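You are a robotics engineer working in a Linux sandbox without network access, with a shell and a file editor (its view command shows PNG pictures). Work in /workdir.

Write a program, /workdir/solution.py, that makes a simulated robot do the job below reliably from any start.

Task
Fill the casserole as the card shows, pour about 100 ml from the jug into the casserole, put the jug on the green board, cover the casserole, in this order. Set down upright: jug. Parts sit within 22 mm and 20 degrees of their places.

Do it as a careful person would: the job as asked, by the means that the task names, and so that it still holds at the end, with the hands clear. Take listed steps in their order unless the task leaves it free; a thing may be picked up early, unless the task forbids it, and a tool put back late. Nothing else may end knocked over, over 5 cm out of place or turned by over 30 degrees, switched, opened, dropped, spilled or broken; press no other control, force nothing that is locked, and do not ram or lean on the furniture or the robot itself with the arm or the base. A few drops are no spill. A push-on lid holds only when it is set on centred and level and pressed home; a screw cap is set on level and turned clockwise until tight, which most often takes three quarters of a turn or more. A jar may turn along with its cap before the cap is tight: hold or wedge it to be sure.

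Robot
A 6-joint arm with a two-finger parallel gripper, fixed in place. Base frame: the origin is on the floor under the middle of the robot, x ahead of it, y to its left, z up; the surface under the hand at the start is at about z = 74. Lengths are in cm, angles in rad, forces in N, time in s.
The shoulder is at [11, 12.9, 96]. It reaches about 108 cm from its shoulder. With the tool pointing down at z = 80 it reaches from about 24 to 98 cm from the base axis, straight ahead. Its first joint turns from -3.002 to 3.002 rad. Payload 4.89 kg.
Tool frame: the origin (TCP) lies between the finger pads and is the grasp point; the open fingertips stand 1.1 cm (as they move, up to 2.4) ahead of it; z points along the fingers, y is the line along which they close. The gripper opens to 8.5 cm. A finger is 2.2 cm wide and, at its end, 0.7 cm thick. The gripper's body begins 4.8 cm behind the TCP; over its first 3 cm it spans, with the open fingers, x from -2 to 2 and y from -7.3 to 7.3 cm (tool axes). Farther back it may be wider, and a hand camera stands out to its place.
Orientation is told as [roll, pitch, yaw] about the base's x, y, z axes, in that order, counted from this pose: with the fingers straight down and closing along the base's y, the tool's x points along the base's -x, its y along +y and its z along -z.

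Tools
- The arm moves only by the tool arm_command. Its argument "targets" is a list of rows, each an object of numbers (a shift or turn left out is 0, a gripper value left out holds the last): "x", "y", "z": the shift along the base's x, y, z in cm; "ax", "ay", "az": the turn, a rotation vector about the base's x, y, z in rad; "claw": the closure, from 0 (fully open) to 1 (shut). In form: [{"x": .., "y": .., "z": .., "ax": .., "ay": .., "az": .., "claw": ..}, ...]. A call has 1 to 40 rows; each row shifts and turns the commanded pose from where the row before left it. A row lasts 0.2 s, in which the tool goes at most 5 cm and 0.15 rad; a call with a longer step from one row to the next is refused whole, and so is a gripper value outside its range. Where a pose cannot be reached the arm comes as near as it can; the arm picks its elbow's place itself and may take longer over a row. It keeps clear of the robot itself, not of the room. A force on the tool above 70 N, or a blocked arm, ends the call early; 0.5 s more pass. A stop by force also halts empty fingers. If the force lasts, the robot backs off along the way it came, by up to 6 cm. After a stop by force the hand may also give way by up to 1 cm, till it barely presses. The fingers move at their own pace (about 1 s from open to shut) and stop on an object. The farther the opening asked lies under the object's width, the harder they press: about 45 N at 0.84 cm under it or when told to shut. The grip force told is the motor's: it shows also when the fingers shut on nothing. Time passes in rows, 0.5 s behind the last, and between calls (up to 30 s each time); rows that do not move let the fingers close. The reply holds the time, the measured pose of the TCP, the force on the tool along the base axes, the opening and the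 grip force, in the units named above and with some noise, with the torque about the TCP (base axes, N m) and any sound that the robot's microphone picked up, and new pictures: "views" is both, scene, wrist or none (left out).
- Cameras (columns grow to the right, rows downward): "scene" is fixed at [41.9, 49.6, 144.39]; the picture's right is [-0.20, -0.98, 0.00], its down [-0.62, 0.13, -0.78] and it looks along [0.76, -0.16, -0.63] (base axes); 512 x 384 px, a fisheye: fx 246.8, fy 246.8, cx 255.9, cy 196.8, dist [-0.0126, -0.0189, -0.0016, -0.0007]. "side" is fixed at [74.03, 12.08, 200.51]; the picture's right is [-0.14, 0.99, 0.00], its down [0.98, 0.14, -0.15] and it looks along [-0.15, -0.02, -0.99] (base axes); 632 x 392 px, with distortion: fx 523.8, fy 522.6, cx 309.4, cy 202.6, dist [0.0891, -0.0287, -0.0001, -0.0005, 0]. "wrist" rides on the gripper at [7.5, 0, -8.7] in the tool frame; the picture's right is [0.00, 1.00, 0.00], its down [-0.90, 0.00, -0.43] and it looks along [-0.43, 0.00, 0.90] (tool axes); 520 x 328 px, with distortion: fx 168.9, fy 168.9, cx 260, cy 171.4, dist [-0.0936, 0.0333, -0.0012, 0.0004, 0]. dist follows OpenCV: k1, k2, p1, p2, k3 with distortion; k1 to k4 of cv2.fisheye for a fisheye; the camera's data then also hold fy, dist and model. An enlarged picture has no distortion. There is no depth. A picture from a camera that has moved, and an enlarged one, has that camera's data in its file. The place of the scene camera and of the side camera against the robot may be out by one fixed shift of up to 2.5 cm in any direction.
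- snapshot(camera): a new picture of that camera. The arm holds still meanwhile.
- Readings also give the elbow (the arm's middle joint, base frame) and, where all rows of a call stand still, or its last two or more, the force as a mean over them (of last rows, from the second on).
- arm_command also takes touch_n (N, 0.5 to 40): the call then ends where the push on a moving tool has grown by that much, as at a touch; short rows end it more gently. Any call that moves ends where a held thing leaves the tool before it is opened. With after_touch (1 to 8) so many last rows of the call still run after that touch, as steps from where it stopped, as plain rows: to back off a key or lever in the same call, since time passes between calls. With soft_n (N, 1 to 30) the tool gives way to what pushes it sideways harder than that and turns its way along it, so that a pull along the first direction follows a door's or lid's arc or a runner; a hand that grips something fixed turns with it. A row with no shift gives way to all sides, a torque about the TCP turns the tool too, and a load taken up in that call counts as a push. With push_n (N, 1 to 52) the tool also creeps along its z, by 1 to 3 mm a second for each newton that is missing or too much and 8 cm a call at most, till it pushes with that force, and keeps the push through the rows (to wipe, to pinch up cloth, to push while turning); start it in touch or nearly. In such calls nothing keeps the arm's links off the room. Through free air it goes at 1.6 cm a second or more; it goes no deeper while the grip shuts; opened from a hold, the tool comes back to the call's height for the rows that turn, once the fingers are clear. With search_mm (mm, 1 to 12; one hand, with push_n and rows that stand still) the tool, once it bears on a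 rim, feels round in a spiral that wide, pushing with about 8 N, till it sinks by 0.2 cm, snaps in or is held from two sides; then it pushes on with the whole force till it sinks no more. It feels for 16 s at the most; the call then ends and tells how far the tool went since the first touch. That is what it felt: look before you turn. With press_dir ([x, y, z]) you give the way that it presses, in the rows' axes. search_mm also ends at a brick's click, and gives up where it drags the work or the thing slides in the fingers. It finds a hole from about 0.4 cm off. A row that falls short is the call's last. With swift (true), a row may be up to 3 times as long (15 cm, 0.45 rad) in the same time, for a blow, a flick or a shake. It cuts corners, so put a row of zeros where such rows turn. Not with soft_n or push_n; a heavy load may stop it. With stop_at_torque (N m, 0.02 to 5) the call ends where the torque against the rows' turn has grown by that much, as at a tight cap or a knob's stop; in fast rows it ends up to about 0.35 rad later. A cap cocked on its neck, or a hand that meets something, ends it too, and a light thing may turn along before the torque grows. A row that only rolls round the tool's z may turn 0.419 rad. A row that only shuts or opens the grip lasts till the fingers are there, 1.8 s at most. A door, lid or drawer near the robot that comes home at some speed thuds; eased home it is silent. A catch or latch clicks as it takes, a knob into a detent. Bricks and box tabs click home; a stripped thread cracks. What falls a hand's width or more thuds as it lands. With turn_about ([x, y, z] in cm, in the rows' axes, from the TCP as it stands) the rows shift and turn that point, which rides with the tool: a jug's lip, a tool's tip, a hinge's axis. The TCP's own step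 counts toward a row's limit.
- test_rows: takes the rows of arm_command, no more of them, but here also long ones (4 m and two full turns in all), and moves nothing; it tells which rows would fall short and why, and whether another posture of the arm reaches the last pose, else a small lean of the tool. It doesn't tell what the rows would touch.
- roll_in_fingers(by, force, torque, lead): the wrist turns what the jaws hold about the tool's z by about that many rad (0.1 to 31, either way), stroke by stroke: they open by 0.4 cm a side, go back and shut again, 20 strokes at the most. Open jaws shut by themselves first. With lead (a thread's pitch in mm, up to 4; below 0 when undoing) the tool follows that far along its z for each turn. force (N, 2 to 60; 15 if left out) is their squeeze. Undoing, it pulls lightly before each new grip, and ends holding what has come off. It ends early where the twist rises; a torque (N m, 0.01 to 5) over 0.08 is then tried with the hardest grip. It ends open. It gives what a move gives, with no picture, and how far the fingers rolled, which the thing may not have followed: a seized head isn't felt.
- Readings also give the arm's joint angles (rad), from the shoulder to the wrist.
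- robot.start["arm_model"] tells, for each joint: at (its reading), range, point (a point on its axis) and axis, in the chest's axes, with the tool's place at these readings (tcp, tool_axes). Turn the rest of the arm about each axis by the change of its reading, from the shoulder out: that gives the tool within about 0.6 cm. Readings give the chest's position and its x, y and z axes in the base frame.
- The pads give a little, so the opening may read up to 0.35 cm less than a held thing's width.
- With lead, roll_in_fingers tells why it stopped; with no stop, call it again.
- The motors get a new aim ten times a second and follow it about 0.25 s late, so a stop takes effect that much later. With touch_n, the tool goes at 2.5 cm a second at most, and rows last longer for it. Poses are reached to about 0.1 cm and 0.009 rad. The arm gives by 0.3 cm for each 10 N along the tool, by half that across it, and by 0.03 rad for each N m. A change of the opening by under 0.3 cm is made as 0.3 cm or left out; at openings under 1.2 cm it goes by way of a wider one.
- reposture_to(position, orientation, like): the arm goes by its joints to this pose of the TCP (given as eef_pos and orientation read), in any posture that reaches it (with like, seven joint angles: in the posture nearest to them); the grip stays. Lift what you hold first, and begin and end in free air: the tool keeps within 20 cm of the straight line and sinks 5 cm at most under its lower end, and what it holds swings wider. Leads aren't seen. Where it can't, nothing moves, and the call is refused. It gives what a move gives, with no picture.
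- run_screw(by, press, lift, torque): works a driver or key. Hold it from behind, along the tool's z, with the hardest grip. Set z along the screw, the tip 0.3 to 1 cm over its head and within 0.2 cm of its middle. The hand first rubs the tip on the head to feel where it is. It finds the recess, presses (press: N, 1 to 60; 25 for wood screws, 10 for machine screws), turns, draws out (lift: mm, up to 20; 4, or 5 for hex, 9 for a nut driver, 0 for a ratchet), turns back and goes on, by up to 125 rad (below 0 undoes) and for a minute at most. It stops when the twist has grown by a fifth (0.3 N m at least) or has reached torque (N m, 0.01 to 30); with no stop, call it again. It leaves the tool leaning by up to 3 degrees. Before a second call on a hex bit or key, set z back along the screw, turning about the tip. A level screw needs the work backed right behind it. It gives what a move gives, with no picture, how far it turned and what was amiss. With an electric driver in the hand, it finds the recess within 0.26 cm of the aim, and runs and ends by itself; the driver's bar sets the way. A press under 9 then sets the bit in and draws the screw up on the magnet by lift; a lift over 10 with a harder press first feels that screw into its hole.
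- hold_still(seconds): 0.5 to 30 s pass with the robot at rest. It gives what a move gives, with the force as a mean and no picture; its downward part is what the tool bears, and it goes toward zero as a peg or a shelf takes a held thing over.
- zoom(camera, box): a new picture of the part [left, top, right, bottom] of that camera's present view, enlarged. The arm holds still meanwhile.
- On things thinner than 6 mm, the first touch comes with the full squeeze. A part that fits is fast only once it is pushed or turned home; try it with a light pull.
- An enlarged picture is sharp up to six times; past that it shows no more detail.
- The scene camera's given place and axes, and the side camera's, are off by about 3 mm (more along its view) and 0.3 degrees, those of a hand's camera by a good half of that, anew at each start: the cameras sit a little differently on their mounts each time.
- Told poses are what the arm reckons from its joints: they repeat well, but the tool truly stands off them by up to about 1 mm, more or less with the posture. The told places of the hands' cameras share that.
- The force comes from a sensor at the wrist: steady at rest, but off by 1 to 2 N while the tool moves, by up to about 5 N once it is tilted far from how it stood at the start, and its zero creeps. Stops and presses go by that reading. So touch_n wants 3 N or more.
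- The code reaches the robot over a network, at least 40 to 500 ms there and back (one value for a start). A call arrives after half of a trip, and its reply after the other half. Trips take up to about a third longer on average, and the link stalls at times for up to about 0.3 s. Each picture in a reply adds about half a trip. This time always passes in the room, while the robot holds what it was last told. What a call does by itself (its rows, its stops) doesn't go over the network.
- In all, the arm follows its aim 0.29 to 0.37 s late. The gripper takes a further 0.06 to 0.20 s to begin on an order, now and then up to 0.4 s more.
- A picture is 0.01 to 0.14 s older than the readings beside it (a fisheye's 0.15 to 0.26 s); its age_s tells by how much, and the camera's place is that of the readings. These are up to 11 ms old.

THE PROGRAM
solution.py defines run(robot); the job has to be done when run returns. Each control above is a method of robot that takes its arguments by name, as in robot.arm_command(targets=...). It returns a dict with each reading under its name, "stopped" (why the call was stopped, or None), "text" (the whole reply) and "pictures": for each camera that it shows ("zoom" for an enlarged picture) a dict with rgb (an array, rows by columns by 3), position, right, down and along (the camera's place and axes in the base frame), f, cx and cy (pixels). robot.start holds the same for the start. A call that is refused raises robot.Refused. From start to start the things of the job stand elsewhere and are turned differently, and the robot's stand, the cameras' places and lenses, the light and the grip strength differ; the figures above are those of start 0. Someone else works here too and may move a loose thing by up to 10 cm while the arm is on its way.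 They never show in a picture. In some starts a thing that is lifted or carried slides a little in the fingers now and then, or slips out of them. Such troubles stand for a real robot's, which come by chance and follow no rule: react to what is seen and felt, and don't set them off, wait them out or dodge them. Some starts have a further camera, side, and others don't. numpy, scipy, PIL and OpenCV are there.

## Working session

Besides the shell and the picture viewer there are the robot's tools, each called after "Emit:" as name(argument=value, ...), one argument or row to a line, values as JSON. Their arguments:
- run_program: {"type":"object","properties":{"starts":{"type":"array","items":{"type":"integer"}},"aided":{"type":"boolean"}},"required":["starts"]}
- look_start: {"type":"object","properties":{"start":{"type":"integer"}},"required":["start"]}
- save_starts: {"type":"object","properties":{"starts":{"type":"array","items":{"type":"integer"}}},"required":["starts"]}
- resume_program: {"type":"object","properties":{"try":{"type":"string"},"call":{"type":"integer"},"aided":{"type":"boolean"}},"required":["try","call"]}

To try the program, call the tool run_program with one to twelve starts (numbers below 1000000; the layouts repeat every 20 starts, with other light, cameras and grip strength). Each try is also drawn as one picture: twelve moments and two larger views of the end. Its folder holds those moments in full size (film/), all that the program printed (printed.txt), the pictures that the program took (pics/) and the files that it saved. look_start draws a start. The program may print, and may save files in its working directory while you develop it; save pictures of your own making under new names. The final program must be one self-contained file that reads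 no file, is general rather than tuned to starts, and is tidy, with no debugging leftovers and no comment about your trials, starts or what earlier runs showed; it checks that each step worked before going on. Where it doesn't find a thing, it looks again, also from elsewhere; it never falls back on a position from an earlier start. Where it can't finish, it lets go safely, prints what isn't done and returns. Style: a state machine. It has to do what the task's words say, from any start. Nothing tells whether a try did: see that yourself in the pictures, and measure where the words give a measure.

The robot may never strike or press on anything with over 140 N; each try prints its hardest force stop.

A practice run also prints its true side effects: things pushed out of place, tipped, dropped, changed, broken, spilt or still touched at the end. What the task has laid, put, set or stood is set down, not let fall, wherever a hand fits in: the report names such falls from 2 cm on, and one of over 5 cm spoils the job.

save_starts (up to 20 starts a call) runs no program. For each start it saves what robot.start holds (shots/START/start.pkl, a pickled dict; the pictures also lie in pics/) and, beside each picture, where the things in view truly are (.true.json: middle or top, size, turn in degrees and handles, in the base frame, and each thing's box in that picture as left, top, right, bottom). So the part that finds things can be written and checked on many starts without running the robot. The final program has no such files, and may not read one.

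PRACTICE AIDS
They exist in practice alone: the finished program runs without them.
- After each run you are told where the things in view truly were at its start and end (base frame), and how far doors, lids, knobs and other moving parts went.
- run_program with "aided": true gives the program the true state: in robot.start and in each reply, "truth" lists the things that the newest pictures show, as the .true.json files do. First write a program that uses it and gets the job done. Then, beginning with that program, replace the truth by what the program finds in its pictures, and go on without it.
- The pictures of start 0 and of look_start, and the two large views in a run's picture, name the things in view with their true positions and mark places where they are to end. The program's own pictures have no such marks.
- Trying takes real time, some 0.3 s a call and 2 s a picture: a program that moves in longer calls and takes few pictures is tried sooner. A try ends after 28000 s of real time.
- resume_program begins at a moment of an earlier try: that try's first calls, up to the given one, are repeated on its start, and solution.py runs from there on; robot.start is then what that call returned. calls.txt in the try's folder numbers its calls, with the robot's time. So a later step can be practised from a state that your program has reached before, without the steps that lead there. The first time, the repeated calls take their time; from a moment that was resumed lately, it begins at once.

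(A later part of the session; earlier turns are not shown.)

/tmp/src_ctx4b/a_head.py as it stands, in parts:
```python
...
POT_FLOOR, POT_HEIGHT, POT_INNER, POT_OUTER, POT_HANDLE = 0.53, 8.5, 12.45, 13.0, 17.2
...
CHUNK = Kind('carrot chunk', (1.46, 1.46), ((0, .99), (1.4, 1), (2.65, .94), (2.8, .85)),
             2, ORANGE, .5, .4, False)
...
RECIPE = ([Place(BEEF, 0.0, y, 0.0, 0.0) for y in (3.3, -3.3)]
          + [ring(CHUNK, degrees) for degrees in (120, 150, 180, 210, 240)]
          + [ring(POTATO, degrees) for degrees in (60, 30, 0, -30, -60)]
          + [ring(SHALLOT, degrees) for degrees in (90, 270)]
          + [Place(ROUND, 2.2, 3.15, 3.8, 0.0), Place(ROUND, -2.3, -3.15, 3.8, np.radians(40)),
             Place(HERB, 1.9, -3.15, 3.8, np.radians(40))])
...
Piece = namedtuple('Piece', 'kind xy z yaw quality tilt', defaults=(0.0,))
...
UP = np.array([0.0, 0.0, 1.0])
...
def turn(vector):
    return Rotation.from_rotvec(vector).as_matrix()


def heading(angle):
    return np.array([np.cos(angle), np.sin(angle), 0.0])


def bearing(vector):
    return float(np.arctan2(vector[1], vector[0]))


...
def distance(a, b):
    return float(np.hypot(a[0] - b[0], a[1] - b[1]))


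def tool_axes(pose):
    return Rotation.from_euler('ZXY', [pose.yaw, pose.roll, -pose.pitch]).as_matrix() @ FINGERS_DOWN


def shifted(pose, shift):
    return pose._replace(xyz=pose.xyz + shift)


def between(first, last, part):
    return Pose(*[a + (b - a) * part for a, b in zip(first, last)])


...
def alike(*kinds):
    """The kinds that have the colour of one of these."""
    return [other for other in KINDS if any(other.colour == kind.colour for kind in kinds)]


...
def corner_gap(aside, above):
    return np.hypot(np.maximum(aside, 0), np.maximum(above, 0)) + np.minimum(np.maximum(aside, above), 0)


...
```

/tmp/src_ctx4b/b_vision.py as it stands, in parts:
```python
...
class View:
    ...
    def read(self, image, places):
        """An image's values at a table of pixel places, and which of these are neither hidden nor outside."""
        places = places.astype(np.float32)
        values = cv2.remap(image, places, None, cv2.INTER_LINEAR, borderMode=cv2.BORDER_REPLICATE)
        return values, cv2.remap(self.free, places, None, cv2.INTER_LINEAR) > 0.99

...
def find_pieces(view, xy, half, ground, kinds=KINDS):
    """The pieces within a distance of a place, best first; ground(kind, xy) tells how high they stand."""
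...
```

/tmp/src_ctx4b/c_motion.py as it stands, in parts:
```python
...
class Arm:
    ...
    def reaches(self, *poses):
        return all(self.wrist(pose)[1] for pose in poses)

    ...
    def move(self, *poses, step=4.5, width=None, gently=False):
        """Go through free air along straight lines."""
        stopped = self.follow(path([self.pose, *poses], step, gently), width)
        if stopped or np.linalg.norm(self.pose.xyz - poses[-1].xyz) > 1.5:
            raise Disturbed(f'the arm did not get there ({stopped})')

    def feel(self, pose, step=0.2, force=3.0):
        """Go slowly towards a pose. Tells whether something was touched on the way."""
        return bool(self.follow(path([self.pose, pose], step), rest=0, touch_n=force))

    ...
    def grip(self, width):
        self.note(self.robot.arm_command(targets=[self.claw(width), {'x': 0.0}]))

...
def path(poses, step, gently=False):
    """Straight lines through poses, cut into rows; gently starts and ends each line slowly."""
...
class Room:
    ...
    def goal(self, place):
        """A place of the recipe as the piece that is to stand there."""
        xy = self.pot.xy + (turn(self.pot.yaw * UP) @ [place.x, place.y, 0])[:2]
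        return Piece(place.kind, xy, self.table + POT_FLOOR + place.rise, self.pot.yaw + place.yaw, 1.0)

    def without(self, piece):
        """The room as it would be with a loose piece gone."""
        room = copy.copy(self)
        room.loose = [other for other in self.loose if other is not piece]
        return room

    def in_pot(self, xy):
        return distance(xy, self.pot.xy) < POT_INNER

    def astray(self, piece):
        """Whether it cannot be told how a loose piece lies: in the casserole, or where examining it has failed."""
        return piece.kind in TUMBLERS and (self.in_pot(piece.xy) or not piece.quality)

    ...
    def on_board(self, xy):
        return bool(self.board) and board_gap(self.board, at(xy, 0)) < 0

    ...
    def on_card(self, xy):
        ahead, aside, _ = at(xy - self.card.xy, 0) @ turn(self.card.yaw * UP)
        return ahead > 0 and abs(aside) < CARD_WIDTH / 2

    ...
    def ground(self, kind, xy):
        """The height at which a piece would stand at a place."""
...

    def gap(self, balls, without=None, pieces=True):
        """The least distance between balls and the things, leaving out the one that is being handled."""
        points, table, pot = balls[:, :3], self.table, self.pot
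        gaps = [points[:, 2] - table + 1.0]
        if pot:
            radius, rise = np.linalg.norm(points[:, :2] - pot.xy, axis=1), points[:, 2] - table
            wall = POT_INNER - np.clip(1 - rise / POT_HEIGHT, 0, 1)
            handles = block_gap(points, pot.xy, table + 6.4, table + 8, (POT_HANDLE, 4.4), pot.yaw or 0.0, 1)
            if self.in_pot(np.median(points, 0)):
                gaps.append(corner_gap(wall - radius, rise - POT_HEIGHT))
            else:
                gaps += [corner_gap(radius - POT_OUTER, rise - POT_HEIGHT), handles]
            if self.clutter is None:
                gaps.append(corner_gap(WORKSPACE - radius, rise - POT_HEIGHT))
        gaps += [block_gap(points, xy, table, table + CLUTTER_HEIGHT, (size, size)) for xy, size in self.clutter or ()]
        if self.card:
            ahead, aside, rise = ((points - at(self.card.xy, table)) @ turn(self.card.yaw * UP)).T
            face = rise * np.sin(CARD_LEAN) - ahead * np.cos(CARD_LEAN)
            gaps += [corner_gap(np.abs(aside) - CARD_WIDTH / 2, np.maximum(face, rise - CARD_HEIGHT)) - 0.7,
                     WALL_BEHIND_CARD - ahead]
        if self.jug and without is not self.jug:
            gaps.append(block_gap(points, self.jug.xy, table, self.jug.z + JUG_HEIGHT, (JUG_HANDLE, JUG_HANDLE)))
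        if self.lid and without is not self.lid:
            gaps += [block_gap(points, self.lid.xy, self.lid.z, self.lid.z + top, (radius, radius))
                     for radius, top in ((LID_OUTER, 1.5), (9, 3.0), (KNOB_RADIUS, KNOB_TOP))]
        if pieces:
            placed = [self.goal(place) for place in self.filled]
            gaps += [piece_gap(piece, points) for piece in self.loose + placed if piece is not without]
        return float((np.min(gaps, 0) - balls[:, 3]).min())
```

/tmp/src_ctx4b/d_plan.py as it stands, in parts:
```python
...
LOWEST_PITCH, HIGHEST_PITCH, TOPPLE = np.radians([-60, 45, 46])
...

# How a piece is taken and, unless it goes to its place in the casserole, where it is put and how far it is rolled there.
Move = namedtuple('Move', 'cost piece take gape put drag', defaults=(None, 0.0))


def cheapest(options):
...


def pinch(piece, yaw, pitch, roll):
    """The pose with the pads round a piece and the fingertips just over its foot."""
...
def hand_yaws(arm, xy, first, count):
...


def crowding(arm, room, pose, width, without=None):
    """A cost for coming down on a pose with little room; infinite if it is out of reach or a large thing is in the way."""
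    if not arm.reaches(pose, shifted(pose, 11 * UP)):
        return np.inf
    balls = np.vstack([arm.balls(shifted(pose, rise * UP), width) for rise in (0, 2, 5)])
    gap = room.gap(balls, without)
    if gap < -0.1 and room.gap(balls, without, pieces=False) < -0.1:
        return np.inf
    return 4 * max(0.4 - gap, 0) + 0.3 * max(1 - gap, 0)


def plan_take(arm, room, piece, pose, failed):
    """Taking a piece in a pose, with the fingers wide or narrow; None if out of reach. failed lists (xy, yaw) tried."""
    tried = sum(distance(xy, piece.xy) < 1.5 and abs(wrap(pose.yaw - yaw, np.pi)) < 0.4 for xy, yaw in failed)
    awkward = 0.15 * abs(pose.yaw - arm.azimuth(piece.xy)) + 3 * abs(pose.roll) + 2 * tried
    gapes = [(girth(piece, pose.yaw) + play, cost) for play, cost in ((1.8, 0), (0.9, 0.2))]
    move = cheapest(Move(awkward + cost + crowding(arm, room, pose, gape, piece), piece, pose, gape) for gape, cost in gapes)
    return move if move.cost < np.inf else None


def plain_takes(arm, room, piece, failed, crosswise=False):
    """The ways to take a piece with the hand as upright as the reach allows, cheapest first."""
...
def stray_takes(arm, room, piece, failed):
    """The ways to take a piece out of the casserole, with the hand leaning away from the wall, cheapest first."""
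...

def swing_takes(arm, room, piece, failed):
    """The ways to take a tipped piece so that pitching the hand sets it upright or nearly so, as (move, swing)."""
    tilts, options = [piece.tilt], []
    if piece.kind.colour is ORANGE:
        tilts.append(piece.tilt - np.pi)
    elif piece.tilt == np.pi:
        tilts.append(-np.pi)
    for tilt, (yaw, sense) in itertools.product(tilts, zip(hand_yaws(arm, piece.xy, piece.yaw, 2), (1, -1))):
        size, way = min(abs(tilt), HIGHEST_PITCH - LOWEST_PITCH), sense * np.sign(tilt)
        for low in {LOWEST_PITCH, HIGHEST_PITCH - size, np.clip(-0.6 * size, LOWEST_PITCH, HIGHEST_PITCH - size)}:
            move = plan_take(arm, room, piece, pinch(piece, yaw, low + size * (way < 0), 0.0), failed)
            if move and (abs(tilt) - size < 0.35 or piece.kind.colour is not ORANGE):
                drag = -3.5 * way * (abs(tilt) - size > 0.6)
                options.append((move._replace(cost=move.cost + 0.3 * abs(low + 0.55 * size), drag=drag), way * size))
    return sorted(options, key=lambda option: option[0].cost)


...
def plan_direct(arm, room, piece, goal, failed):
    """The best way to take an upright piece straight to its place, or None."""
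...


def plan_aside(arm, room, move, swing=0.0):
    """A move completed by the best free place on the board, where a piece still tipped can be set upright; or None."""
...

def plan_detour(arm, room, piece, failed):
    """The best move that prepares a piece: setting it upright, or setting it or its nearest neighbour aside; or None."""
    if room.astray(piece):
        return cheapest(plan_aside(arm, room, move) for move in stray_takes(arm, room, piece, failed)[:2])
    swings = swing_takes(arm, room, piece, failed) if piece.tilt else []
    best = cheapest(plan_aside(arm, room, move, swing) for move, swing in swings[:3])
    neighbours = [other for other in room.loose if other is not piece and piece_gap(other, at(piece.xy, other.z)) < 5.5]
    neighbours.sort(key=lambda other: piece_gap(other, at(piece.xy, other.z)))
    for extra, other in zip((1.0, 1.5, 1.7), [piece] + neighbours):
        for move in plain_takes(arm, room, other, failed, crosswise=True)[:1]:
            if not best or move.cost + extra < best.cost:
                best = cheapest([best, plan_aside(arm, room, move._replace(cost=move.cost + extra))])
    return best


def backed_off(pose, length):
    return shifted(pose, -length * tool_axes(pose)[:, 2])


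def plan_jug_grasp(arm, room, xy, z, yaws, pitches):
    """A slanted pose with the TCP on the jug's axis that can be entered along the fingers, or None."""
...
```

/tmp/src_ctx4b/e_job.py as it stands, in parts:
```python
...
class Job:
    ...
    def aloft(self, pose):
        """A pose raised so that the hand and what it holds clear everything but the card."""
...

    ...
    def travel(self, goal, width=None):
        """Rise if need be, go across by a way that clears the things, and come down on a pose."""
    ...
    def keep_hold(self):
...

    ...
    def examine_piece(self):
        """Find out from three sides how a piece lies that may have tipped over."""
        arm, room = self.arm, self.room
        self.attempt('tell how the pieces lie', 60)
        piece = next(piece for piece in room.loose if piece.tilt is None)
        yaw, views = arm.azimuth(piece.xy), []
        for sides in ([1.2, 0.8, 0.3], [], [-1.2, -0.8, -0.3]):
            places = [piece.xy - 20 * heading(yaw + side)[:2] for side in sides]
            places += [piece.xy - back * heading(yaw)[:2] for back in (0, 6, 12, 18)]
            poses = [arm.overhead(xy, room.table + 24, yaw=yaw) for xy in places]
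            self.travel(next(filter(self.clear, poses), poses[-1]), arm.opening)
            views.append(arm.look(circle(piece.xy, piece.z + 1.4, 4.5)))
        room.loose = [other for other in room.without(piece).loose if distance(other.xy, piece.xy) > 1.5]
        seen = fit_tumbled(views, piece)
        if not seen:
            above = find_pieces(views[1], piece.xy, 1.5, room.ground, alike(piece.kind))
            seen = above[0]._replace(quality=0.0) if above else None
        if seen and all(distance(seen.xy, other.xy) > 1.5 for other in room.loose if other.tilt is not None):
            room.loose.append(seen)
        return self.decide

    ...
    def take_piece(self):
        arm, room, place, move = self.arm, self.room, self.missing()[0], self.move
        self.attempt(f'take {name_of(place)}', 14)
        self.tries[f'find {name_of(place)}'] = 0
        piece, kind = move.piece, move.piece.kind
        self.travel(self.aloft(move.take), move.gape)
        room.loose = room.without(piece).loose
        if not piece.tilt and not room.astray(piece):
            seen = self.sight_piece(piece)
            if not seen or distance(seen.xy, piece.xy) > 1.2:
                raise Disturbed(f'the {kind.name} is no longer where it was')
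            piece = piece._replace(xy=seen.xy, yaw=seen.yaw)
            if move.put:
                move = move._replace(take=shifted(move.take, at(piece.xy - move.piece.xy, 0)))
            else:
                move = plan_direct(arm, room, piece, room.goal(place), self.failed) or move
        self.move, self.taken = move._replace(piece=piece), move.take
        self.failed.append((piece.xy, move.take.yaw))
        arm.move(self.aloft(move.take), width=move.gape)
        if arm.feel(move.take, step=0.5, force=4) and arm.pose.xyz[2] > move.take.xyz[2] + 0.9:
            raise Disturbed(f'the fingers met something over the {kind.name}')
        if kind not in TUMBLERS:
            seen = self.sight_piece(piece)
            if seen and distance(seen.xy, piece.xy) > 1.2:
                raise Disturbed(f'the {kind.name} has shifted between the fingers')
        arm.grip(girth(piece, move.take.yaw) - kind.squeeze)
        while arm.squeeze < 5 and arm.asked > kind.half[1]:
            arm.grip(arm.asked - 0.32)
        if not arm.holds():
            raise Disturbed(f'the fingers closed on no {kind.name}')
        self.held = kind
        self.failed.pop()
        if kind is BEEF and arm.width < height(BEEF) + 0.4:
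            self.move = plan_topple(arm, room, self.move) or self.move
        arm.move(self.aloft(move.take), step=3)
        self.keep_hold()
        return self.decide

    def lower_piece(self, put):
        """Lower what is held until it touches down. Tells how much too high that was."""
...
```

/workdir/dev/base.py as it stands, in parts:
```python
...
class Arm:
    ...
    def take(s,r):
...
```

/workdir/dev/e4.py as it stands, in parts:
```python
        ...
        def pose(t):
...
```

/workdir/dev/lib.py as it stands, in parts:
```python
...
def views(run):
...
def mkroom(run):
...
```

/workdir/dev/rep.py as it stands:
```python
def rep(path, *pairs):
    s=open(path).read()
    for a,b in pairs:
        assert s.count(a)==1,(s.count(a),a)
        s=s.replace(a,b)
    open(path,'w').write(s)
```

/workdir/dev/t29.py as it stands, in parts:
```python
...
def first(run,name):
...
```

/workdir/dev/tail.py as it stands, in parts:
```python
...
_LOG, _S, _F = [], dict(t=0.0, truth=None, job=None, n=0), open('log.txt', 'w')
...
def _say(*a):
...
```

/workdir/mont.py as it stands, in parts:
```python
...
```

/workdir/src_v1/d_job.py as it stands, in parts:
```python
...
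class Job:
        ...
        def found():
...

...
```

```bash
cd /workdir && cat > dev/t33.py <<'E'
# plan coverage round the pot
exec(open('/workdir/dev/lib.py').read())
from multiprocessing import Pool
def one(a):
    run,x,y,tilt=a
    arm,room=ROOMS[run]; xy=room.pot.xy+(turn(room.pot.yaw*UP)@[x,y,0])[:2]
    if np.hypot(x,y)<13.4: return ' '
    if room.on_card(xy): return 'c'
    room.jug=room.lid=None
    out=''
    p=Piece(CHUNK,xy,room.ground(CHUNK,xy),(x*7+y*3)%6.28,1,tilt); room.loose=[p]
    m=(not tilt and plan_direct(arm,room,p,room.goal(RECIPE[3]),[])) or plan_detour(arm,room,p,[])
    return '#' if not m else '.' if m.cost<3 else '+'
runs=sys.argv[1:] or ['032_start76','032_start64','032_start78']
ROOMS={r:mkroom(r) for r in runs}
xs=np.arange(-8,27,2); ys=np.arange(18,-21,-2)
with Pool(8) as P:
    maps=[P.map(one,[(r,x,y,t) for y in ys for x in xs]) for r in runs for t in (0,1.57)]
for j,y in enumerate(ys): print('%3d '%y+'  |  '.join(''.join(m[j*len(xs):(j+1)*len(xs)]) for m in maps))
E
nproc; time python dev/t33.py
```

```text
2
 18 ccccccccccccccc#..  |  ccccccccccccccc#..  |  ccccccccccc#......  |  ccccccccccc##.....  |  ccccccccccccccc#..  |  ccccccccccccccc#..
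 16 ###cccccccccccc...  |  ###cccccccccccc...  |  ccccccc####.......  |  ccccccc####.......  |  #####cccccccccc...  |  #####cccccccccc#..
 14 ...##...#+.+++....  |  ..###########+#...  |  #######+..........  |  #########..+......  |  .....#............  |  #######..+++++....
 12 .#     #..........  |  +#     #..........  |  ##     ##.........  |  ##     ####.......  |  .#     #..........  |  ##     ###........
 10          .........  |           #........  |           #........  |           ##.......  |           #........  |           #........
  8           ........  |            #.......  |            #.......  |            ##+.....  |            ........  |            ++......
  6           ##......  |            ##......  |            ##......  |            ###.....  |            ##......  |            ###.....
  4            ##.....  |             ###....  |             #......  |             ##.....  |             #......  |             ##.....
  2            ###....  |             ###....  |             ###....  |             ###+...  |             ###....  |             ###....
  0            ###....  |             ###....  |             ###....  |             ###+...  |             ###....  |             ###+...
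 -2            ###....  |             ###....  |             ###....  |             ##.....  |             ##.....  |             ##.....
 -4            #......  |             ##.....  |             ##.....  |             ###....  |             ##.....  |             ###....
 -6           ##......  |            ##+.....  |            ##......  |            ##......  |            ##......  |            ##......
 -8           ........  |            #.......  |            ........  |            ........  |            ........  |            ........
-10          .........  |           .........  |           #........  |           #........  |           #........  |           #........
-12 .#     #..........  |  ##     ##.........  |  +#     #..........  |  ##     #+.........  |  +#     #..........  |  ##     #+.........
-14 .....#............  |  .+###.............  |  ...#+.............  |  ...+###...........  |  ...#..............  |  ...####...........
-16 ..................  |  ..................  |  ..................  |  ..................  |  ..................  |  ..................
-18 ..................  |  ..................  |  ..................  |  ..................  |  ..................  |  ..................
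-20 ..................  |  ..................  |  ..................  |  ..................  |  ..................  |  ..................
real	6m15.880s
user	12m14.422s
sys	0m0.545s
```

```bash
cd /workdir && cat > /tmp/e.py <<'E'
import sys; sys.path.insert(0,'/workdir/dev')
from rep import rep
rep('/workdir/src/d_plan.py',
('''# How a piece is taken and, unless it goes to its place in the casserole, where it is put and how far it is rolled there.
Move = namedtuple('Move', 'cost piece take gape put drag', defaults=(None, 0.0))
''','''# How a piece is taken (the last part of the way, slant, goes along the fingers) and, unless it goes to its place in the
# casserole, where it is put and how far it is rolled there.
Move = namedtuple('Move', 'cost piece take gape slant put drag', defaults=(None, 0.0))
'''),
('''def crowding(arm, room, pose, width, without=None):''','''def crowding(arm, room, pose, width, without=None, slant=0):'''),
('''    if not arm.reaches(pose, shifted(pose, 11 * UP)):
        return np.inf
    balls = np.vstack([arm.balls(shifted(pose, rise * UP), width) for rise in (0, 2, 5)])
''','''    entry = backed_off(pose, slant)
    if not arm.reaches(pose, shifted(entry, 11 * UP)):
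        return np.inf
    way = [backed_off(pose, back) for back in range(0, slant, 3)] + [shifted(entry, rise * UP) for rise in (0, 2, 5)]
    balls = np.vstack([arm.balls(each, width) for each in way])
'''),
('''def plan_take(arm, room, piece, pose, failed):''','''def plan_take(arm, room, piece, pose, failed, slant=0):'''),
('''    move = cheapest(Move(awkward + cost + crowding(arm, room, pose, gape, piece), piece, pose, gape) for gape, cost in gapes)
''','''    move = cheapest(Move(awkward + cost + crowding(arm, room, pose, gape, piece, slant), piece, pose, gape, slant)
                    for gape, cost in gapes)
'''),
('''def swing_takes(''','''def slanted_takes(arm, room, piece, failed):
    """The ways to reach in from the side for a piece at the casserole's foot or under its handle, cheapest first."""
    inward, moves = bearing(room.pot.xy - piece.xy), []
    for yaw, lean in itertools.product(hand_yaws(arm, piece.xy, inward, 12), (0.3, 0.55, 0.75, 0.95)):
        if abs(np.cos(inward - yaw)) > 0.3:
            pitch = min(lean * np.sign(np.cos(inward - yaw)), HIGHEST_PITCH)
            moves.append(plan_take(arm, room, piece, pinch(piece, yaw, pitch, 0.0), failed, slant=9))
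    return sorted(filter(None, moves), key=lambda move: move.cost + abs(move.take.pitch))


def swing_takes('''),
('''    if room.astray(piece):
        return cheapest(plan_aside(arm, room, move) for move in stray_takes(arm, room, piece, failed)[:2])
''','''    if room.astray(piece):
        return plan_rescue(arm, room, piece, failed)
'''),
('''                best = cheapest([best, plan_aside(arm, room, move._replace(cost=move.cost + extra))])
    return best


def backed_off(pose, length):
    return shifted(pose, -length * tool_axes(pose)[:, 2])
''','''                best = cheapest([best, plan_aside(arm, room, move._replace(cost=move.cost + extra))])
    return best or plan_rescue(arm, room, piece, failed)
'''),
('''def plan_detour(''','''def plan_rescue(arm, room, piece, failed):
    """The best move that brings a piece back to the board in whatever way it lies, or None."""
    if room.in_pot(piece.xy):
        moves = stray_takes(arm, room, piece, failed)
    else:
        moves = plain_takes(arm, room, piece, failed) or slanted_takes(arm, room, piece, failed)
    return cheapest(plan_aside(arm, room, move) for move in moves[:2])


def plan_detour('''))
rep('/workdir/src/a_head.py',('''def between(''','''def backed_off(pose, length):
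    return shifted(pose, -length * tool_axes(pose)[:, 2])


def between('''))
rep('/workdir/src/e_job.py',
('''        self.travel(self.aloft(move.take), move.gape)
        room.loose = room.without(piece).loose
        if not piece.tilt and not room.astray(piece):
''','''        self.travel(self.aloft(backed_off(move.take, move.slant)), move.gape)
        room.loose = room.without(piece).loose
        if not (piece.tilt or room.astray(piece) or move.slant):
'''),
('''        arm.move(self.aloft(move.take), width=move.gape)
''','''        entry = backed_off(move.take, move.slant)
        way = [entry] if move.slant else []
        arm.move(self.aloft(entry), *way, width=move.gape)
'''),
('''        arm.move(self.aloft(move.take), step=3)
        self.keep_hold()
        return self.decide

    def lower''','''        arm.move(*way, self.aloft(entry), step=3)
        self.keep_hold()
        return self.decide

    def lower'''),
('''            above = find_pieces(views[1], piece.xy, 1.5, room.ground, alike(piece.kind))
            seen = above[0]._replace(quality=0.0) if above else None
''','''            sightings = (find_pieces(views[k], piece.xy, 1.5, room.ground, alike(piece.kind)) for k in (1, 0, 2))
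            seen = next((found[0]._replace(quality=0.0) for found in sightings if found), None)
'''))
E
python /tmp/e.py && sed -i 's/xs=np.arange(-8,27,2); ys=np.arange(18,-21,-2)/xs=np.arange(4,21,2); ys=np.arange(14,-15,-2)/; s/Pool(8)/Pool(2)/' dev/t33.py && time python dev/t33.py 032_start76 032_start78
```

```text
 14 ..#+.+++.  |  #######+#  |  .........  |  #..+++++.
 12  #.......  |   #.......  |   #.......  |   ##......
 10    ......  |     ......  |     #.....  |     #.....
  8     .....  |      .....  |      .....  |      ++...
  6     #....  |      #....  |      #....  |      #....
  4      ....  |       ....  |       ....  |       ....
  2      ....  |       ....  |       ....  |       ....
  0      ....  |       ....  |       ....  |       ...+
 -2      ....  |       ....  |       ....  |       ....
 -4      ....  |       ....  |       ....  |       ....
 -6     #....  |      #.+..  |      #....  |      #....
 -8     .....  |      .....  |      .....  |      .....
-10    ......  |     ......  |     ......  |     ......
-12  #.......  |   #.......  |   #.......  |   #+......
-14 .........  |  .........  |  .........  |  .........
real	3m32.457s
user	6m34.066s
sys	0m0.353s
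```

```bash
cd /workdir && python - <<'E'
import sys; sys.path.insert(0,'/workdir/dev')
from rep import rep
rep('/workdir/src/c_motion.py',
('''            wall = POT_INNER - np.clip(1 - rise / POT_HEIGHT, 0, 1)
''','''            rim = radius + np.clip(1 - rise / POT_HEIGHT, 0, 1)
'''),
("gaps.append(corner_gap(wall - radius, rise - POT_HEIGHT))","gaps.append(corner_gap(POT_INNER - rim, rise - POT_HEIGHT))"),
("gaps += [corner_gap(radius - POT_OUTER, rise - POT_HEIGHT), handles]","gaps += [corner_gap(rim - POT_OUTER, rise - POT_HEIGHT), handles]"))
E
cat > dev/x_handle.py <<'E'
import random as _rnd
def DEV(job):
    arm, room = job.arm, job.room
    rng = _rnd.Random(int(abs(arm.pose.xyz[0]) * 1000) + SEED)
    follow = arm.follow; n = [0]
    def f(poses, width=None, rest=1, **o):
        if isinstance(job.held, Kind) and not o and n[0] < MOST and _S['state'] == 'take_piece' and rng.random() < RATE.get(job.held.name, 0.2) and not job.move.put:
            for _ in range(30):
                a = np.radians(rng.choice([rng.uniform(-15, 15), rng.uniform(-15, 15), rng.uniform(-70, 35)]))
                xy = room.pot.xy + rng.uniform(14.2, 16) * heading(room.pot.yaw + a)[:2] + (job.held.half[0] - 1.5) * heading(room.pot.yaw + a)[:2]
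                if room.on_board(xy) or any(distance(xy, t['centre']) < 4 for t in _S['truth'] or []): continue
                ms = [m for m in slanted_takes(arm, room, Piece(job.held, xy, room.table + 0.8, 0.0, 1), []) if m.cost < 3]
                if ms: break
            else:
                return follow(poses, width, rest, **o)
            n[0] += 1
            w = arm.asked; m = ms[0]; entry = backed_off(m.take, 9)
            follow(poses, None, 0)
            arm.follow = follow
            try:
                job.travel(job.aloft(entry)); arm.move(entry, step=3); arm.feel(m.take, step=0.5)
                arm.grip(w + 1.8); arm.move(entry, job.aloft(entry), step=3); arm.grip(w)
            finally:
                arm.follow = f
            _say('FORCED DROP', job.held, arm.pose); print('left', job.held.name, 'at', round(np.degrees(a)), round(distance(xy, room.pot.xy), 1))
            return 'forced'
        return follow(poses, width, rest, **o)
    arm.follow = f
    job.take_jug = lambda: None
SEED, MOST = 0, 5
RATE = {'beef joint': 0.2, 'carrot chunk': 0.25, 'potato half': 0.25, 'shallot': 0.5, 'carrot round': 0.5, 'herb bundle': 0.7}
E
./mk.sh dev/x_handle.py
```

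```text
1993 solution.py
```

Emit:
run_program(
  starts=[76,64,78,62],
  aided=true,
)

```text
start 76: the program ran to its end; ended at 546 s after 285 calls; force stops 0; side effects: none; picture: runs/036_start76/film.png
truly, at the start (base frame, cm): casserole middle [69.3, 27.5, 78.3], turned -89.0 degrees; seared beef joint middle [55.7, -2.9, 76.7], turned -34.0 degrees; seared beef joint middle [66.1, -10.8, 76.7], turned -39.0 degrees; carrot chunk middle [37.1, -22.4, 76.2], turned 20.0 degrees; carrot chunk middle [42.2, -26.2, 76.2], turned -34.0 degrees; carrot chunk middle [47.3, -30.1, 76.2], turned 106.0 degrees; carrot chunk middle [52.4, -33.9, 76.2], turned 16.0 degrees; carrot chunk middle [40.9, -17.3, 76.2], turned 8.0 degrees; potato half middle [44.7, -12.3, 76.0], turned 54.0 degrees; potato half middle [49.8, -16.2, 76.0], turned 144.0 degrees; potato half middle [54.9, -20.0, 76.0], turned 79.0 degrees; potato half middle [60.0, -23.9, 76.0], turned -1.0 degrees; potato half middle [56.2, -28.9, 76.0], turned 70.0 degrees; peeled shallot middle [46.0, -21.2, 76.4], turned -31.0 degrees; peeled shallot middle [51.1, -25.1, 76.4], turned 50.0 degrees; carrot round middle [48.7, -7.0, 75.4], turned 76.0 degrees
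truly, at the end (base frame, cm): casserole middle [69.3, 27.5, 78.3], turned -89.0 degrees; seared beef joint middle [66.1, 27.6, 76.4], turned -90.0 degrees; seared beef joint middle [72.7, 27.3, 76.4], turned 91.0 degrees; carrot chunk middle [64.7, 35.2, 75.9], turned -2.0 degrees; carrot chunk middle [73.7, 35.2, 75.9], turned 63.0 degrees; carrot chunk middle [76.8, 31.9, 75.9], turned -178.0 degrees; carrot chunk middle [68.9, 12.0, 75.4], turned 9.0 degrees; carrot chunk middle [69.3, 36.3, 75.9], turned 125.0 degrees; potato half middle [44.7, -12.3, 76.0], turned 54.0 degrees; potato half middle [49.8, -16.2, 76.0], turned 144.0 degrees; potato half middle [54.9, -20.0, 76.0], turned 79.0 degrees; potato half middle [60.0, -23.9, 76.0], turned -1.0 degrees; potato half middle [56.2, -28.9, 76.0], turned 70.0 degrees; peeled shallot middle [46.0, -21.2, 76.4], turned -31.0 degrees; peeled shallot middle [51.1, -25.1, 76.4], turned 50.0 degrees; carrot round middle [48.7, -7.0, 75.4], turned 76.0 degrees
left beef joint at -59 18.8
63 again: the arm did not get there (forced)
113 again: the arm did not get there (stopped in row 5: the held thing left the tool; the commanded pose is now the measured one)
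left carrot chunk at -3 15.1
175 again: the arm did not get there (forced)
left carrot chunk at -61 15.7
234 again: the arm did not get there (forced)
left carrot chunk at -68 15.5
379 again: the arm did not get there (forced)
Stopped: could not find the carrot chunk for place 7. Not done: filling the casserole, pouring the wine, putting the jug on the board, covering the casserole.

start 64: the program ran to its end; ended at 778 s after 335 calls; force stops 0; side effects: none; picture: runs/036_start64/film.png
truly, at the start (base frame, cm): casserole middle [63.5, -53.6, 78.3], turned -138.0 degrees; seared beef joint middle [13.4, -63.2, 76.7], turned 44.0 degrees; seared beef joint middle [23.3, -54.8, 76.7], turned 38.0 degrees; carrot chunk middle [28.4, -85.6, 76.2], turned 97.0 degrees; carrot chunk middle [33.2, -81.4, 76.2], turned 44.0 degrees; carrot chunk middle [38.1, -77.3, 76.2], turned -176.0 degrees; carrot chunk middle [43.0, -73.2, 76.2], turned 93.0 degrees; carrot chunk middle [24.3, -80.8, 76.2], turned 86.0 degrees; potato half middle [20.2, -76.0, 76.0], turned 132.0 degrees; potato half middle [25.1, -71.8, 76.0], turned -138.0 degrees; potato half middle [29.9, -67.7, 76.0], turned 156.0 degrees; potato half middle [34.8, -63.6, 76.0], turned 76.0 degrees; potato half middle [38.9, -68.4, 76.0], turned 147.0 degrees; peeled shallot middle [29.2, -76.6, 76.4], turned 47.0 degrees; peeled shallot middle [34.0, -72.5, 76.4], turned 128.0 degrees; carrot round middle [15.9, -70.9, 75.4], turned 154.0 degrees
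truly, at the end (base frame, cm): casserole middle [63.5, -53.6, 78.3], turned -138.0 degrees; seared beef joint middle [66.0, -56.0, 76.4], turned 41.0 degrees; seared beef joint middle [61.6, -51.0, 76.4], turned -137.0 degrees; carrot chunk middle [72.1, -56.2, 75.9], turned 155.0 degrees; carrot chunk middle [72.3, -51.9, 75.9], turned 127.0 degrees; carrot chunk middle [70.2, -47.6, 75.9], turned 113.0 degrees; carrot chunk middle [61.6, -44.8, 75.9], turned 79.0 degrees; carrot chunk middle [66.3, -45.0, 75.9], turned 56.0 degrees; potato half middle [61.0, -62.1, 75.8], turned 77.0 degrees; potato half middle [57.1, -59.8, 75.8], turned -136.0 degrees; potato half middle [12.2, -65.2, 76.0], turned -92.0 degrees; potato half middle [54.9, -55.5, 75.8], turned -169.0 degrees; potato half middle [65.7, -62.2, 75.8], turned 103.0 degrees; peeled shallot middle [29.2, -76.6, 76.4], turned 47.0 degrees; peeled shallot middle [34.0, -72.5, 76.4], turned 128.0 degrees; carrot round middle [15.9, -71.1, 75.4], turned 155.0 degrees
left beef joint at -2 19.1
93 again: the arm did not get there (forced)
125 again: something is in the way of the beef joint for place 2
443 again: the arm did not get there (stopped in row 3: the held thing left the tool; the commanded pose is now the measured one)
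left potato half at -2 14.9
499 again: the arm did not get there (forced)
607 again: the arm did not get there (None)
621 again: the arm did not get there (None)
634 again: the arm did not get there (None)
647 again: the arm did not get there (None)
660 again: the arm did not get there (None)
673 again: the arm did not get there (None)
685 again: the arm did not get there (None)
698 again: the arm did not get there (None)
712 again: the arm did not get there (None)
726 again: the arm did not get there (None)
738 again: the arm did not get there (None)
751 again: the arm did not get there (None)
765 again: the arm did not get there (None)
Stopped: could not take the potato half for place 12. Not done: filling the casserole, pouring the wine, putting the jug on the board, covering the casserole.

start 78: the program ran to its end; ended at 1179 s after 461 calls; force stops 0; side effects: none; picture: runs/036_start78/film.png
truly, at the start (base frame, cm): casserole middle [60.8, -44.2, 78.3], turned -133.0 degrees; seared beef joint middle [13.4, -68.8, 76.7], turned 72.0 degrees; seared beef joint middle [18.1, -56.7, 76.7], turned 67.0 degrees; carrot chunk middle [37.2, -81.4, 76.2], turned 126.0 degrees; carrot chunk middle [39.5, -75.4, 76.2], turned 72.0 degrees; carrot chunk middle [41.8, -69.4, 76.2], turned -148.0 degrees; carrot chunk middle [44.1, -63.5, 76.2], turned 122.0 degrees; carrot chunk middle [31.3, -79.1, 76.2], turned 114.0 degrees; potato half middle [25.4, -76.8, 76.0], turned 160.0 degrees; potato half middle [27.7, -70.8, 76.0], turned -110.0 degrees; potato half middle [30.1, -64.9, 76.0], turned -175.0 degrees; potato half middle [32.4, -58.9, 76.0], turned 105.0 degrees; potato half middle [38.2, -61.2, 76.0], turned 175.0 degrees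; peeled shallot middle [33.6, -73.1, 76.4], turned 75.0 degrees; peeled shallot middle [35.9, -67.2, 76.4], turned 156.0 degrees; carrot round middle [19.2, -74.4, 75.4], turned -178.0 degrees
truly, at the end (base frame, cm): casserole middle [60.8, -44.2, 78.3], turned -133.0 degrees; seared beef joint middle [63.5, -46.3, 76.4], turned 46.0 degrees; seared beef joint middle [58.5, -41.9, 76.4], turned 47.0 degrees; carrot chunk middle [69.5, -46.2, 75.9], turned -179.0 degrees; carrot chunk middle [69.2, -41.7, 75.9], turned 155.0 degrees; carrot chunk middle [58.2, -35.7, 75.9], turned -67.0 degrees; carrot chunk middle [62.9, -35.5, 75.9], turned 78.0 degrees; carrot chunk middle [67.0, -37.7, 75.9], turned 54.0 degrees; potato half middle [63.5, -52.7, 75.8], turned 106.0 degrees; potato half middle [59.0, -52.9, 75.8], turned -102.0 degrees; potato half middle [52.4, -47.0, 75.8], turned 17.0 degrees; potato half middle [55.0, -50.7, 75.8], turned 46.0 degrees; potato half middle [52.1, -42.2, 75.8], turned 165.0 degrees; peeled shallot middle [67.3, -50.2, 76.2], turned 101.0 degrees; peeled shallot middle [54.2, -38.0, 76.2], turned 179.0 degrees; carrot round middle [61.7, -47.9, 78.9], turned -177.0 degrees
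left carrot chunk at -5 15.1
251 again: the arm did not get there (forced)
left potato half at -2 15.5
558 again: the arm did not get there (forced)
left potato half at -41 16.3
614 again: the arm did not get there (forced)
left herb bundle at 8 16.6
959 again: the arm did not get there (forced)
left herb bundle at -3 16.5
1062 again: the arm did not get there (forced)

start 62: the program ran to its end; ended at 1152 s after 505 calls; force stops 0; side effects: none; picture: runs/036_start62/film.png
truly, at the start (base frame, cm): casserole middle [66.0, -45.1, 78.3], turned -134.0 degrees; seared beef joint middle [23.8, -88.5, 76.7], turned 110.0 degrees; seared beef joint middle [20.1, -76.0, 76.7], turned 104.0 degrees; carrot chunk middle [50.3, -83.9, 76.2], turned 163.0 degrees; carrot chunk middle [48.5, -77.7, 76.2], turned 110.0 degrees; carrot chunk middle [46.7, -71.6, 76.2], turned -110.0 degrees; carrot chunk middle [44.8, -65.5, 76.2], turned 159.0 degrees; carrot chunk middle [44.2, -85.7, 76.2], turned 152.0 degrees; potato half middle [38.2, -87.4, 76.0], turned -162.0 degrees; potato half middle [36.4, -81.3, 76.0], turned -72.0 degrees; potato half middle [34.6, -75.2, 76.0], turned -138.0 degrees; potato half middle [32.8, -69.0, 76.0], turned 142.0 degrees; potato half middle [38.8, -67.2, 76.0], turned -147.0 degrees; peeled shallot middle [42.4, -79.5, 76.4], turned 113.0 degrees; peeled shallot middle [40.6, -73.4, 76.4], turned -166.0 degrees; carrot round middle [31.8, -89.3, 75.4], turned -140.0 degrees
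truly, at the end (base frame, cm): casserole middle [66.0, -45.1, 78.3], turned -134.0 degrees; seared beef joint middle [63.3, -43.0, 76.4], turned 46.0 degrees; seared beef joint middle [68.4, -47.4, 76.4], turned 46.0 degrees; carrot chunk middle [74.5, -47.3, 75.9], turned -152.0 degrees; carrot chunk middle [63.7, -36.6, 75.9], turned 174.0 degrees; carrot chunk middle [74.5, -42.8, 75.9], turned -35.0 degrees; carrot chunk middle [72.3, -38.7, 75.9], turned 83.0 degrees; carrot chunk middle [68.2, -35.8, 76.0], turned 168.0 degrees; potato half middle [63.9, -53.8, 75.8], turned -102.0 degrees; potato half middle [68.3, -53.6, 75.8], turned -72.0 degrees; potato half middle [59.9, -51.5, 75.8], turned -132.0 degrees; potato half middle [57.2, -47.7, 75.8], turned -167.0 degrees; potato half middle [57.4, -42.9, 75.8], turned -18.0 degrees; peeled shallot middle [72.2, -51.3, 76.2], turned 134.0 degrees; peeled shallot middle [55.3, -56.1, 75.8], turned -5.0 degrees; carrot round middle [31.9, -89.4, 75.4], turned -140.0 degrees
left beef joint at 4 18.8
64 again: the arm did not get there (forced)
124 again: the arm did not get there (stopped in row 3: the held thing left the tool; the commanded pose is now the measured one)
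142 again: the fingers met something over the beef joint
161 again: the beef joint has shifted between the fingers
180 again: the fingers met something over the beef joint
200 again: the fingers met something over the beef joint
left carrot chunk at 2 15.7
358 again: the arm did not get there (forced)
left carrot chunk at -12 14.2
418 again: the arm did not get there (forced)
left shallot at 7 15.8
922 again: the arm did not get there (forced)
left shallot at 0 14.9
1058 again: the arm did not get there (forced)
Stopped: could not find the shallot for place 14. Not done: filling the casserole, pouring the wine, putting the jug on the board, covering the casserole.
```

```bash
cd /workdir && grep -v 'pic \|STATE decide\|track_pot' runs/036_start64/log.txt | awk '$1>498 && $1<625' | cut -c1-220 | head -80
```

```text
 498.8   # [ 45.74 -68.7   88.  ] y-140 p-55 r-0 w2.73/2.75 0.0N [ 0.7 -1.9 -0.9] 
 498.8 FORCED DROP [potato half, [1.92, 1.62], [[0, 0.96], [0.70, 1], [1.30, 0.94], [1.85, 0.78], [2.25, 0.52], [2.50, 0.20]], 2.25, [-79, 9, 0.42, [0.10, 9]], 0.25, 0.49, True] [ 45.74 -68.7   88.  ] y-140 p-55 r-0
 498.8 DISTURBED the arm did not get there (forced)
 498.8 STATE recover
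 500.3   # [ 45.74 -68.7   87.99] y-140 p-55 r-0 w3.51/3.53 0.1N [ 0.9 -2.1 -1. ] 
 501.5   # [ 45.74 -68.7   87.99] y-140 p-55 r-0 w3.51/3.53 0.0N [ 1.  -2.2 -0.8] 
 501.5 STATE count_pieces
 505.0   # [ 26.25 -65.87 106.99] y-73 p-3 r0 w8.53/8.53 0.0N [ 0.1 -0.3 -0.2] 
 505.0      find_board -> [ 27.12 -68.66] z74.83 y130 q0.95
 505.0      find_pieces -> [carrot round[ 30.4  -58.44] z74.83 y0 q0.92, shallot[ 33.97 -72.51] z74.83 y0 q0.88, potato half[ 50.52 -66.26] z74.03 y45 q0.87, shallot[ 29.07 -76.61] z74.83 y0 q0.85, carrot round[ 15.82 -7
 511.2   # [ 63.67 -53.56  95.19] y-3 p-8 r-0 w8.53/8.53 0.0N [-0.5  0.   0.1] 
 511.2      find_pieces -> [beef joint[ 66.21 -56.26] z74.56 y39 q0.74]
 511.2      find_pieces -> [beef joint[ 61.78 -50.82] z74.56 y45 q0.86]
 511.2      find_pieces -> [carrot chunk[ 72.25 -56.36] z74.56 y0 q0.71]
 511.2      find_pieces -> [carrot round[ 72.82 -51.85] z74.56 y0 q0.64]
 511.2      find_pieces -> [carrot round[ 70.69 -47.39] z74.56 y0 q0.67]
 511.2      find_pieces -> [carrot chunk[ 66.39 -45.02] z74.56 y0 q0.70]
 511.2      find_pieces -> [carrot chunk[ 61.63 -44.72] z74.56 y0 q0.82]
 511.2      find_pieces -> [potato half[ 65.69 -62.34] z74.56 y116 q0.89]
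 511.2      find_pieces -> [potato half[ 61.   -62.17] z74.56 y81 q0.95]
 511.2      find_pieces -> [potato half[ 57.   -59.62] z74.56 y40 q0.93]
 511.2 STATE examine_piece
 517.1   # [ 35.18 -76.84  89.22] y-56 p0 r0 w8.53/8.53 0.1N [ 0.4 -0.3  0.2] 
 519.7   # [ 54.81 -72.5   89.24] y-56 p0 r-0 w8.53/8.53 0.2N [-0.1 -0.2 -0.2] 
 522.3   # [ 66.16 -56.11  89.22] y-56 p0 r-0 w8.53/8.53 0.0N [ 0.  -0.8  0.1] 
 522.3      fit_tumbled -> potato half[ 49.96 -66.15] z74.03 y58 q0.80 T180
 522.3 STATE choose_piece
 522.3 STATE take_piece
 526.4   # [ 34.76 -63.51  88.06] y-100 p-0 r0 w4.99/5.04 0.1N [ 0.3 -0.7  0. ] 
 526.4      find_pieces -> [potato half[ 34.83 -63.61] z74.83 y78 q1.00]
 528.8   # [ 34.83 -63.62  88.  ] y-103 p-0 r0 w4.99/5.04 0.1N [ 0.1 -0.3  0. ] 
 534.0   # [ 34.84 -63.64  77.44] y-103 p-0 r0 w4.99/5.04 0.0N [-0.3 -0.3  0.5] 
 535.7   # [ 34.84 -63.64  77.46] y-102 p-0 r0 w3.17/2.75 11.1N [ 0.2 -0.2  0.8] 
 537.5   # [ 34.83 -63.58  87.99] y-103 p0 r-0 w3.17/2.75 11.8N [ 0.2 -0.1 -0.3] 
 537.5 STATE place_piece
 541.8   # [ 54.92 -55.45  88.01] y12 p-0 r0 w3.17/2.75 11.0N [ 0.2 -0.9 -0.6] 
 546.6   # [ 54.91 -55.48  79.22] y13 p-0 r0 w3.17/2.75 10.9N [ 0.6 -0.5 -0.2] 
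 549.4   # [ 54.97 -55.51  77.22] y13 p0 r0 w3.17/2.75 11.2N [ 0.5 -0.2  0.2] stopped in row 10: the force on the tool changed by as much as was asked; the commanded pose now lies on the row's line, as far along as the t
 550.8   # [ 54.97 -55.51  77.22] y13 p0 r0 w3.85/3.87 0.1N [ 0.5 -0.1  0.1] 
 552.9   # [ 54.96 -55.46  88.05] y13 p0 r0 w3.85/3.87 0.1N [ 0.2 -0.9 -0.2] 
 552.9 STATE check_piece
 552.9      find_pieces -> [potato half[ 55.11 -55.48] z74.56 y21 q0.90]
 552.9 STATE choose_piece
 552.9      plan_detour -> [0.27, potato half[ 49.96 -66.15] z74.03 y58 q0.80 T180, [ 49.63 -66.45  76.8 ] y-137 p-17 r0, 5.64, 9, [ 12.09 -65.53  77.6 ] y-107 p-17 r0, 0.00]
 552.9 STATE take_piece
 562.8   # [ 47.7  -68.32  88.01] y-137 p-17 r-0 w5.64/5.64 0.0N [ 0.8 -0.4 -0.4] 
 564.2   # [ 47.73 -68.2   85.39] y-138 p-17 r-0 w5.64/5.64 0.1N [ 0.3 -0.6 -0.2] 
 568.7   # [ 49.7  -66.43  76.8 ] y-137 p-17 r0 w5.64/5.64 0.1N [ 0.4 -0.7  0.1] 
 570.3   # [ 49.7  -66.43  76.8 ] y-137 p-17 r0 w3.35/3.35 0.1N [ 0.4 -1.  -0.2] 
 571.6   # [ 49.7  -66.43  76.81] y-137 p-17 r0 w3.20/3.03 2.7N [ 0.5 -0.8  0.3] 
 573.1   # [ 49.7  -66.43  76.82] y-137 p-17 r0 w3.20/2.71 14.6N [ 0.4 -0.9  0.2] 
 575.1   # [ 47.61 -68.28  87.9 ] y-137 p-17 r0 w3.20/2.71 15.1N [ 0.1 -0.5 -0.9] 
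 575.1 STATE set_aside
 578.0   # [ 12.1  -65.52  88.12] y-107 p-17 r0 w3.20/2.71 14.7N [ 0.5 -0.5 -0.8] 
 582.5   # [ 12.11 -65.55  79.63] y-108 p-17 r0 w3.20/2.71 14.8N [ 0.2 -0.8 -0.4] 
 585.1   # [ 12.07 -65.56  77.6 ] y-108 p-17 r0 w3.20/2.71 14.4N [ 0.4 -0.9  0.7] stopped in row 10: the force on the tool changed by as much as was asked; the commanded pose now lies on the row's line, as far along as t
 586.5   # [ 12.07 -65.56  77.6 ] y-108 p-17 r0 w3.85/3.90 0.0N [ 0.5 -0.8 -0.3] 
 588.4   # [ 12.08 -65.53  88.03] y-108 p-17 r0 w3.85/3.90 0.0N [ 0.3 -0.6 -0.8] 
 588.4 STATE count_pieces
 590.9   # [ 26.38 -65.82 106.92] y-73 p-3 r-0 w8.53/8.53 0.0N [-0.5 -0.9 -0.6] 
 590.9      find_board -> [ 27.14 -68.62] z74.83 y130 q0.95
 590.9      find_pieces -> [carrot round[ 30.34 -58.42] z74.83 y0 q0.97, potato half[ 11.82 -65.3 ] z74.83 y90 q0.95, shallot[ 34.04 -72.47] z74.83 y0 q0.88, shallot[ 29.09 -76.57] z74.83 y0 q0.85, carrot round[ 15.74 -7
 590.9 STATE examine_piece
 596.8   # [ -6.79 -67.25  89.16] y-85 p0 r0 w8.53/8.53 0.1N [ 0.2 -0.6 -0.1] 
 599.3   # [ 12.56 -72.79  89.24] y-85 p0 r0 w8.53/8.53 0.1N [-0.6  0.   0. ] 
 601.8   # [ 30.43 -63.9   89.23] y-85 p0 r-0 w8.53/8.53 0.1N [ 0.1 -0.4 -0.4] 
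 601.8      fit_tumbled -> potato half[ 12.24 -65.17] z74.83 y162 q0.77 T142
 601.8 STATE choose_piece
 601.8      plan_detour -> [0.19, potato half[ 12.24 -65.17] z74.83 y162 q0.77 T142, [ 11.23 -64.84  77.48] y-18 p45 r0, 5.64, 0, [ 16.24 -63.15  77.18] y-18 p-60 r0, 3.50]
 601.8 STATE take_piece
 606.8   # [ 13.07 -64.83  88.1 ] y-25 p41 r-0 w5.64/5.64 0.0N [ 1.2 -1.2  1. ] 
 606.8 DISTURBED the arm did not get there (None)
 606.8 STATE recover
 608.4   # [ 13.08 -64.83  88.1 ] y-25 p41 r0 w6.45/6.44 0.2N [ 1.2 -1.4  1. ] 
 609.7   # [ 13.08 -64.83  88.1 ] y-25 p41 r0 w6.45/6.44 0.0N [ 1.2 -1.3  1.1] 
 609.7 STATE count_pieces
 612.8   # [ 26.34 -65.81 106.99] y-73 p-3 r-0 w8.53/8.53 0.1N [-0.1 -0.1 -0.4] 
 612.8      find_board -> [ 27.13 -68.64] z74.83 y130 q0.95
 612.8      find_pieces -> [carrot round[ 30.45 -58.41] z74.83 y0 q0.90, potato half[ 11.81 -65.32] z74.83 y88 q0.89, shallot[ 34.03 -72.49] z74.83 y0 q0.87, shallot[ 29.08 -76.59] z74.83 y0 q0.86, carrot round[ 15.83 -7
 612.8 STATE choose_piece
```

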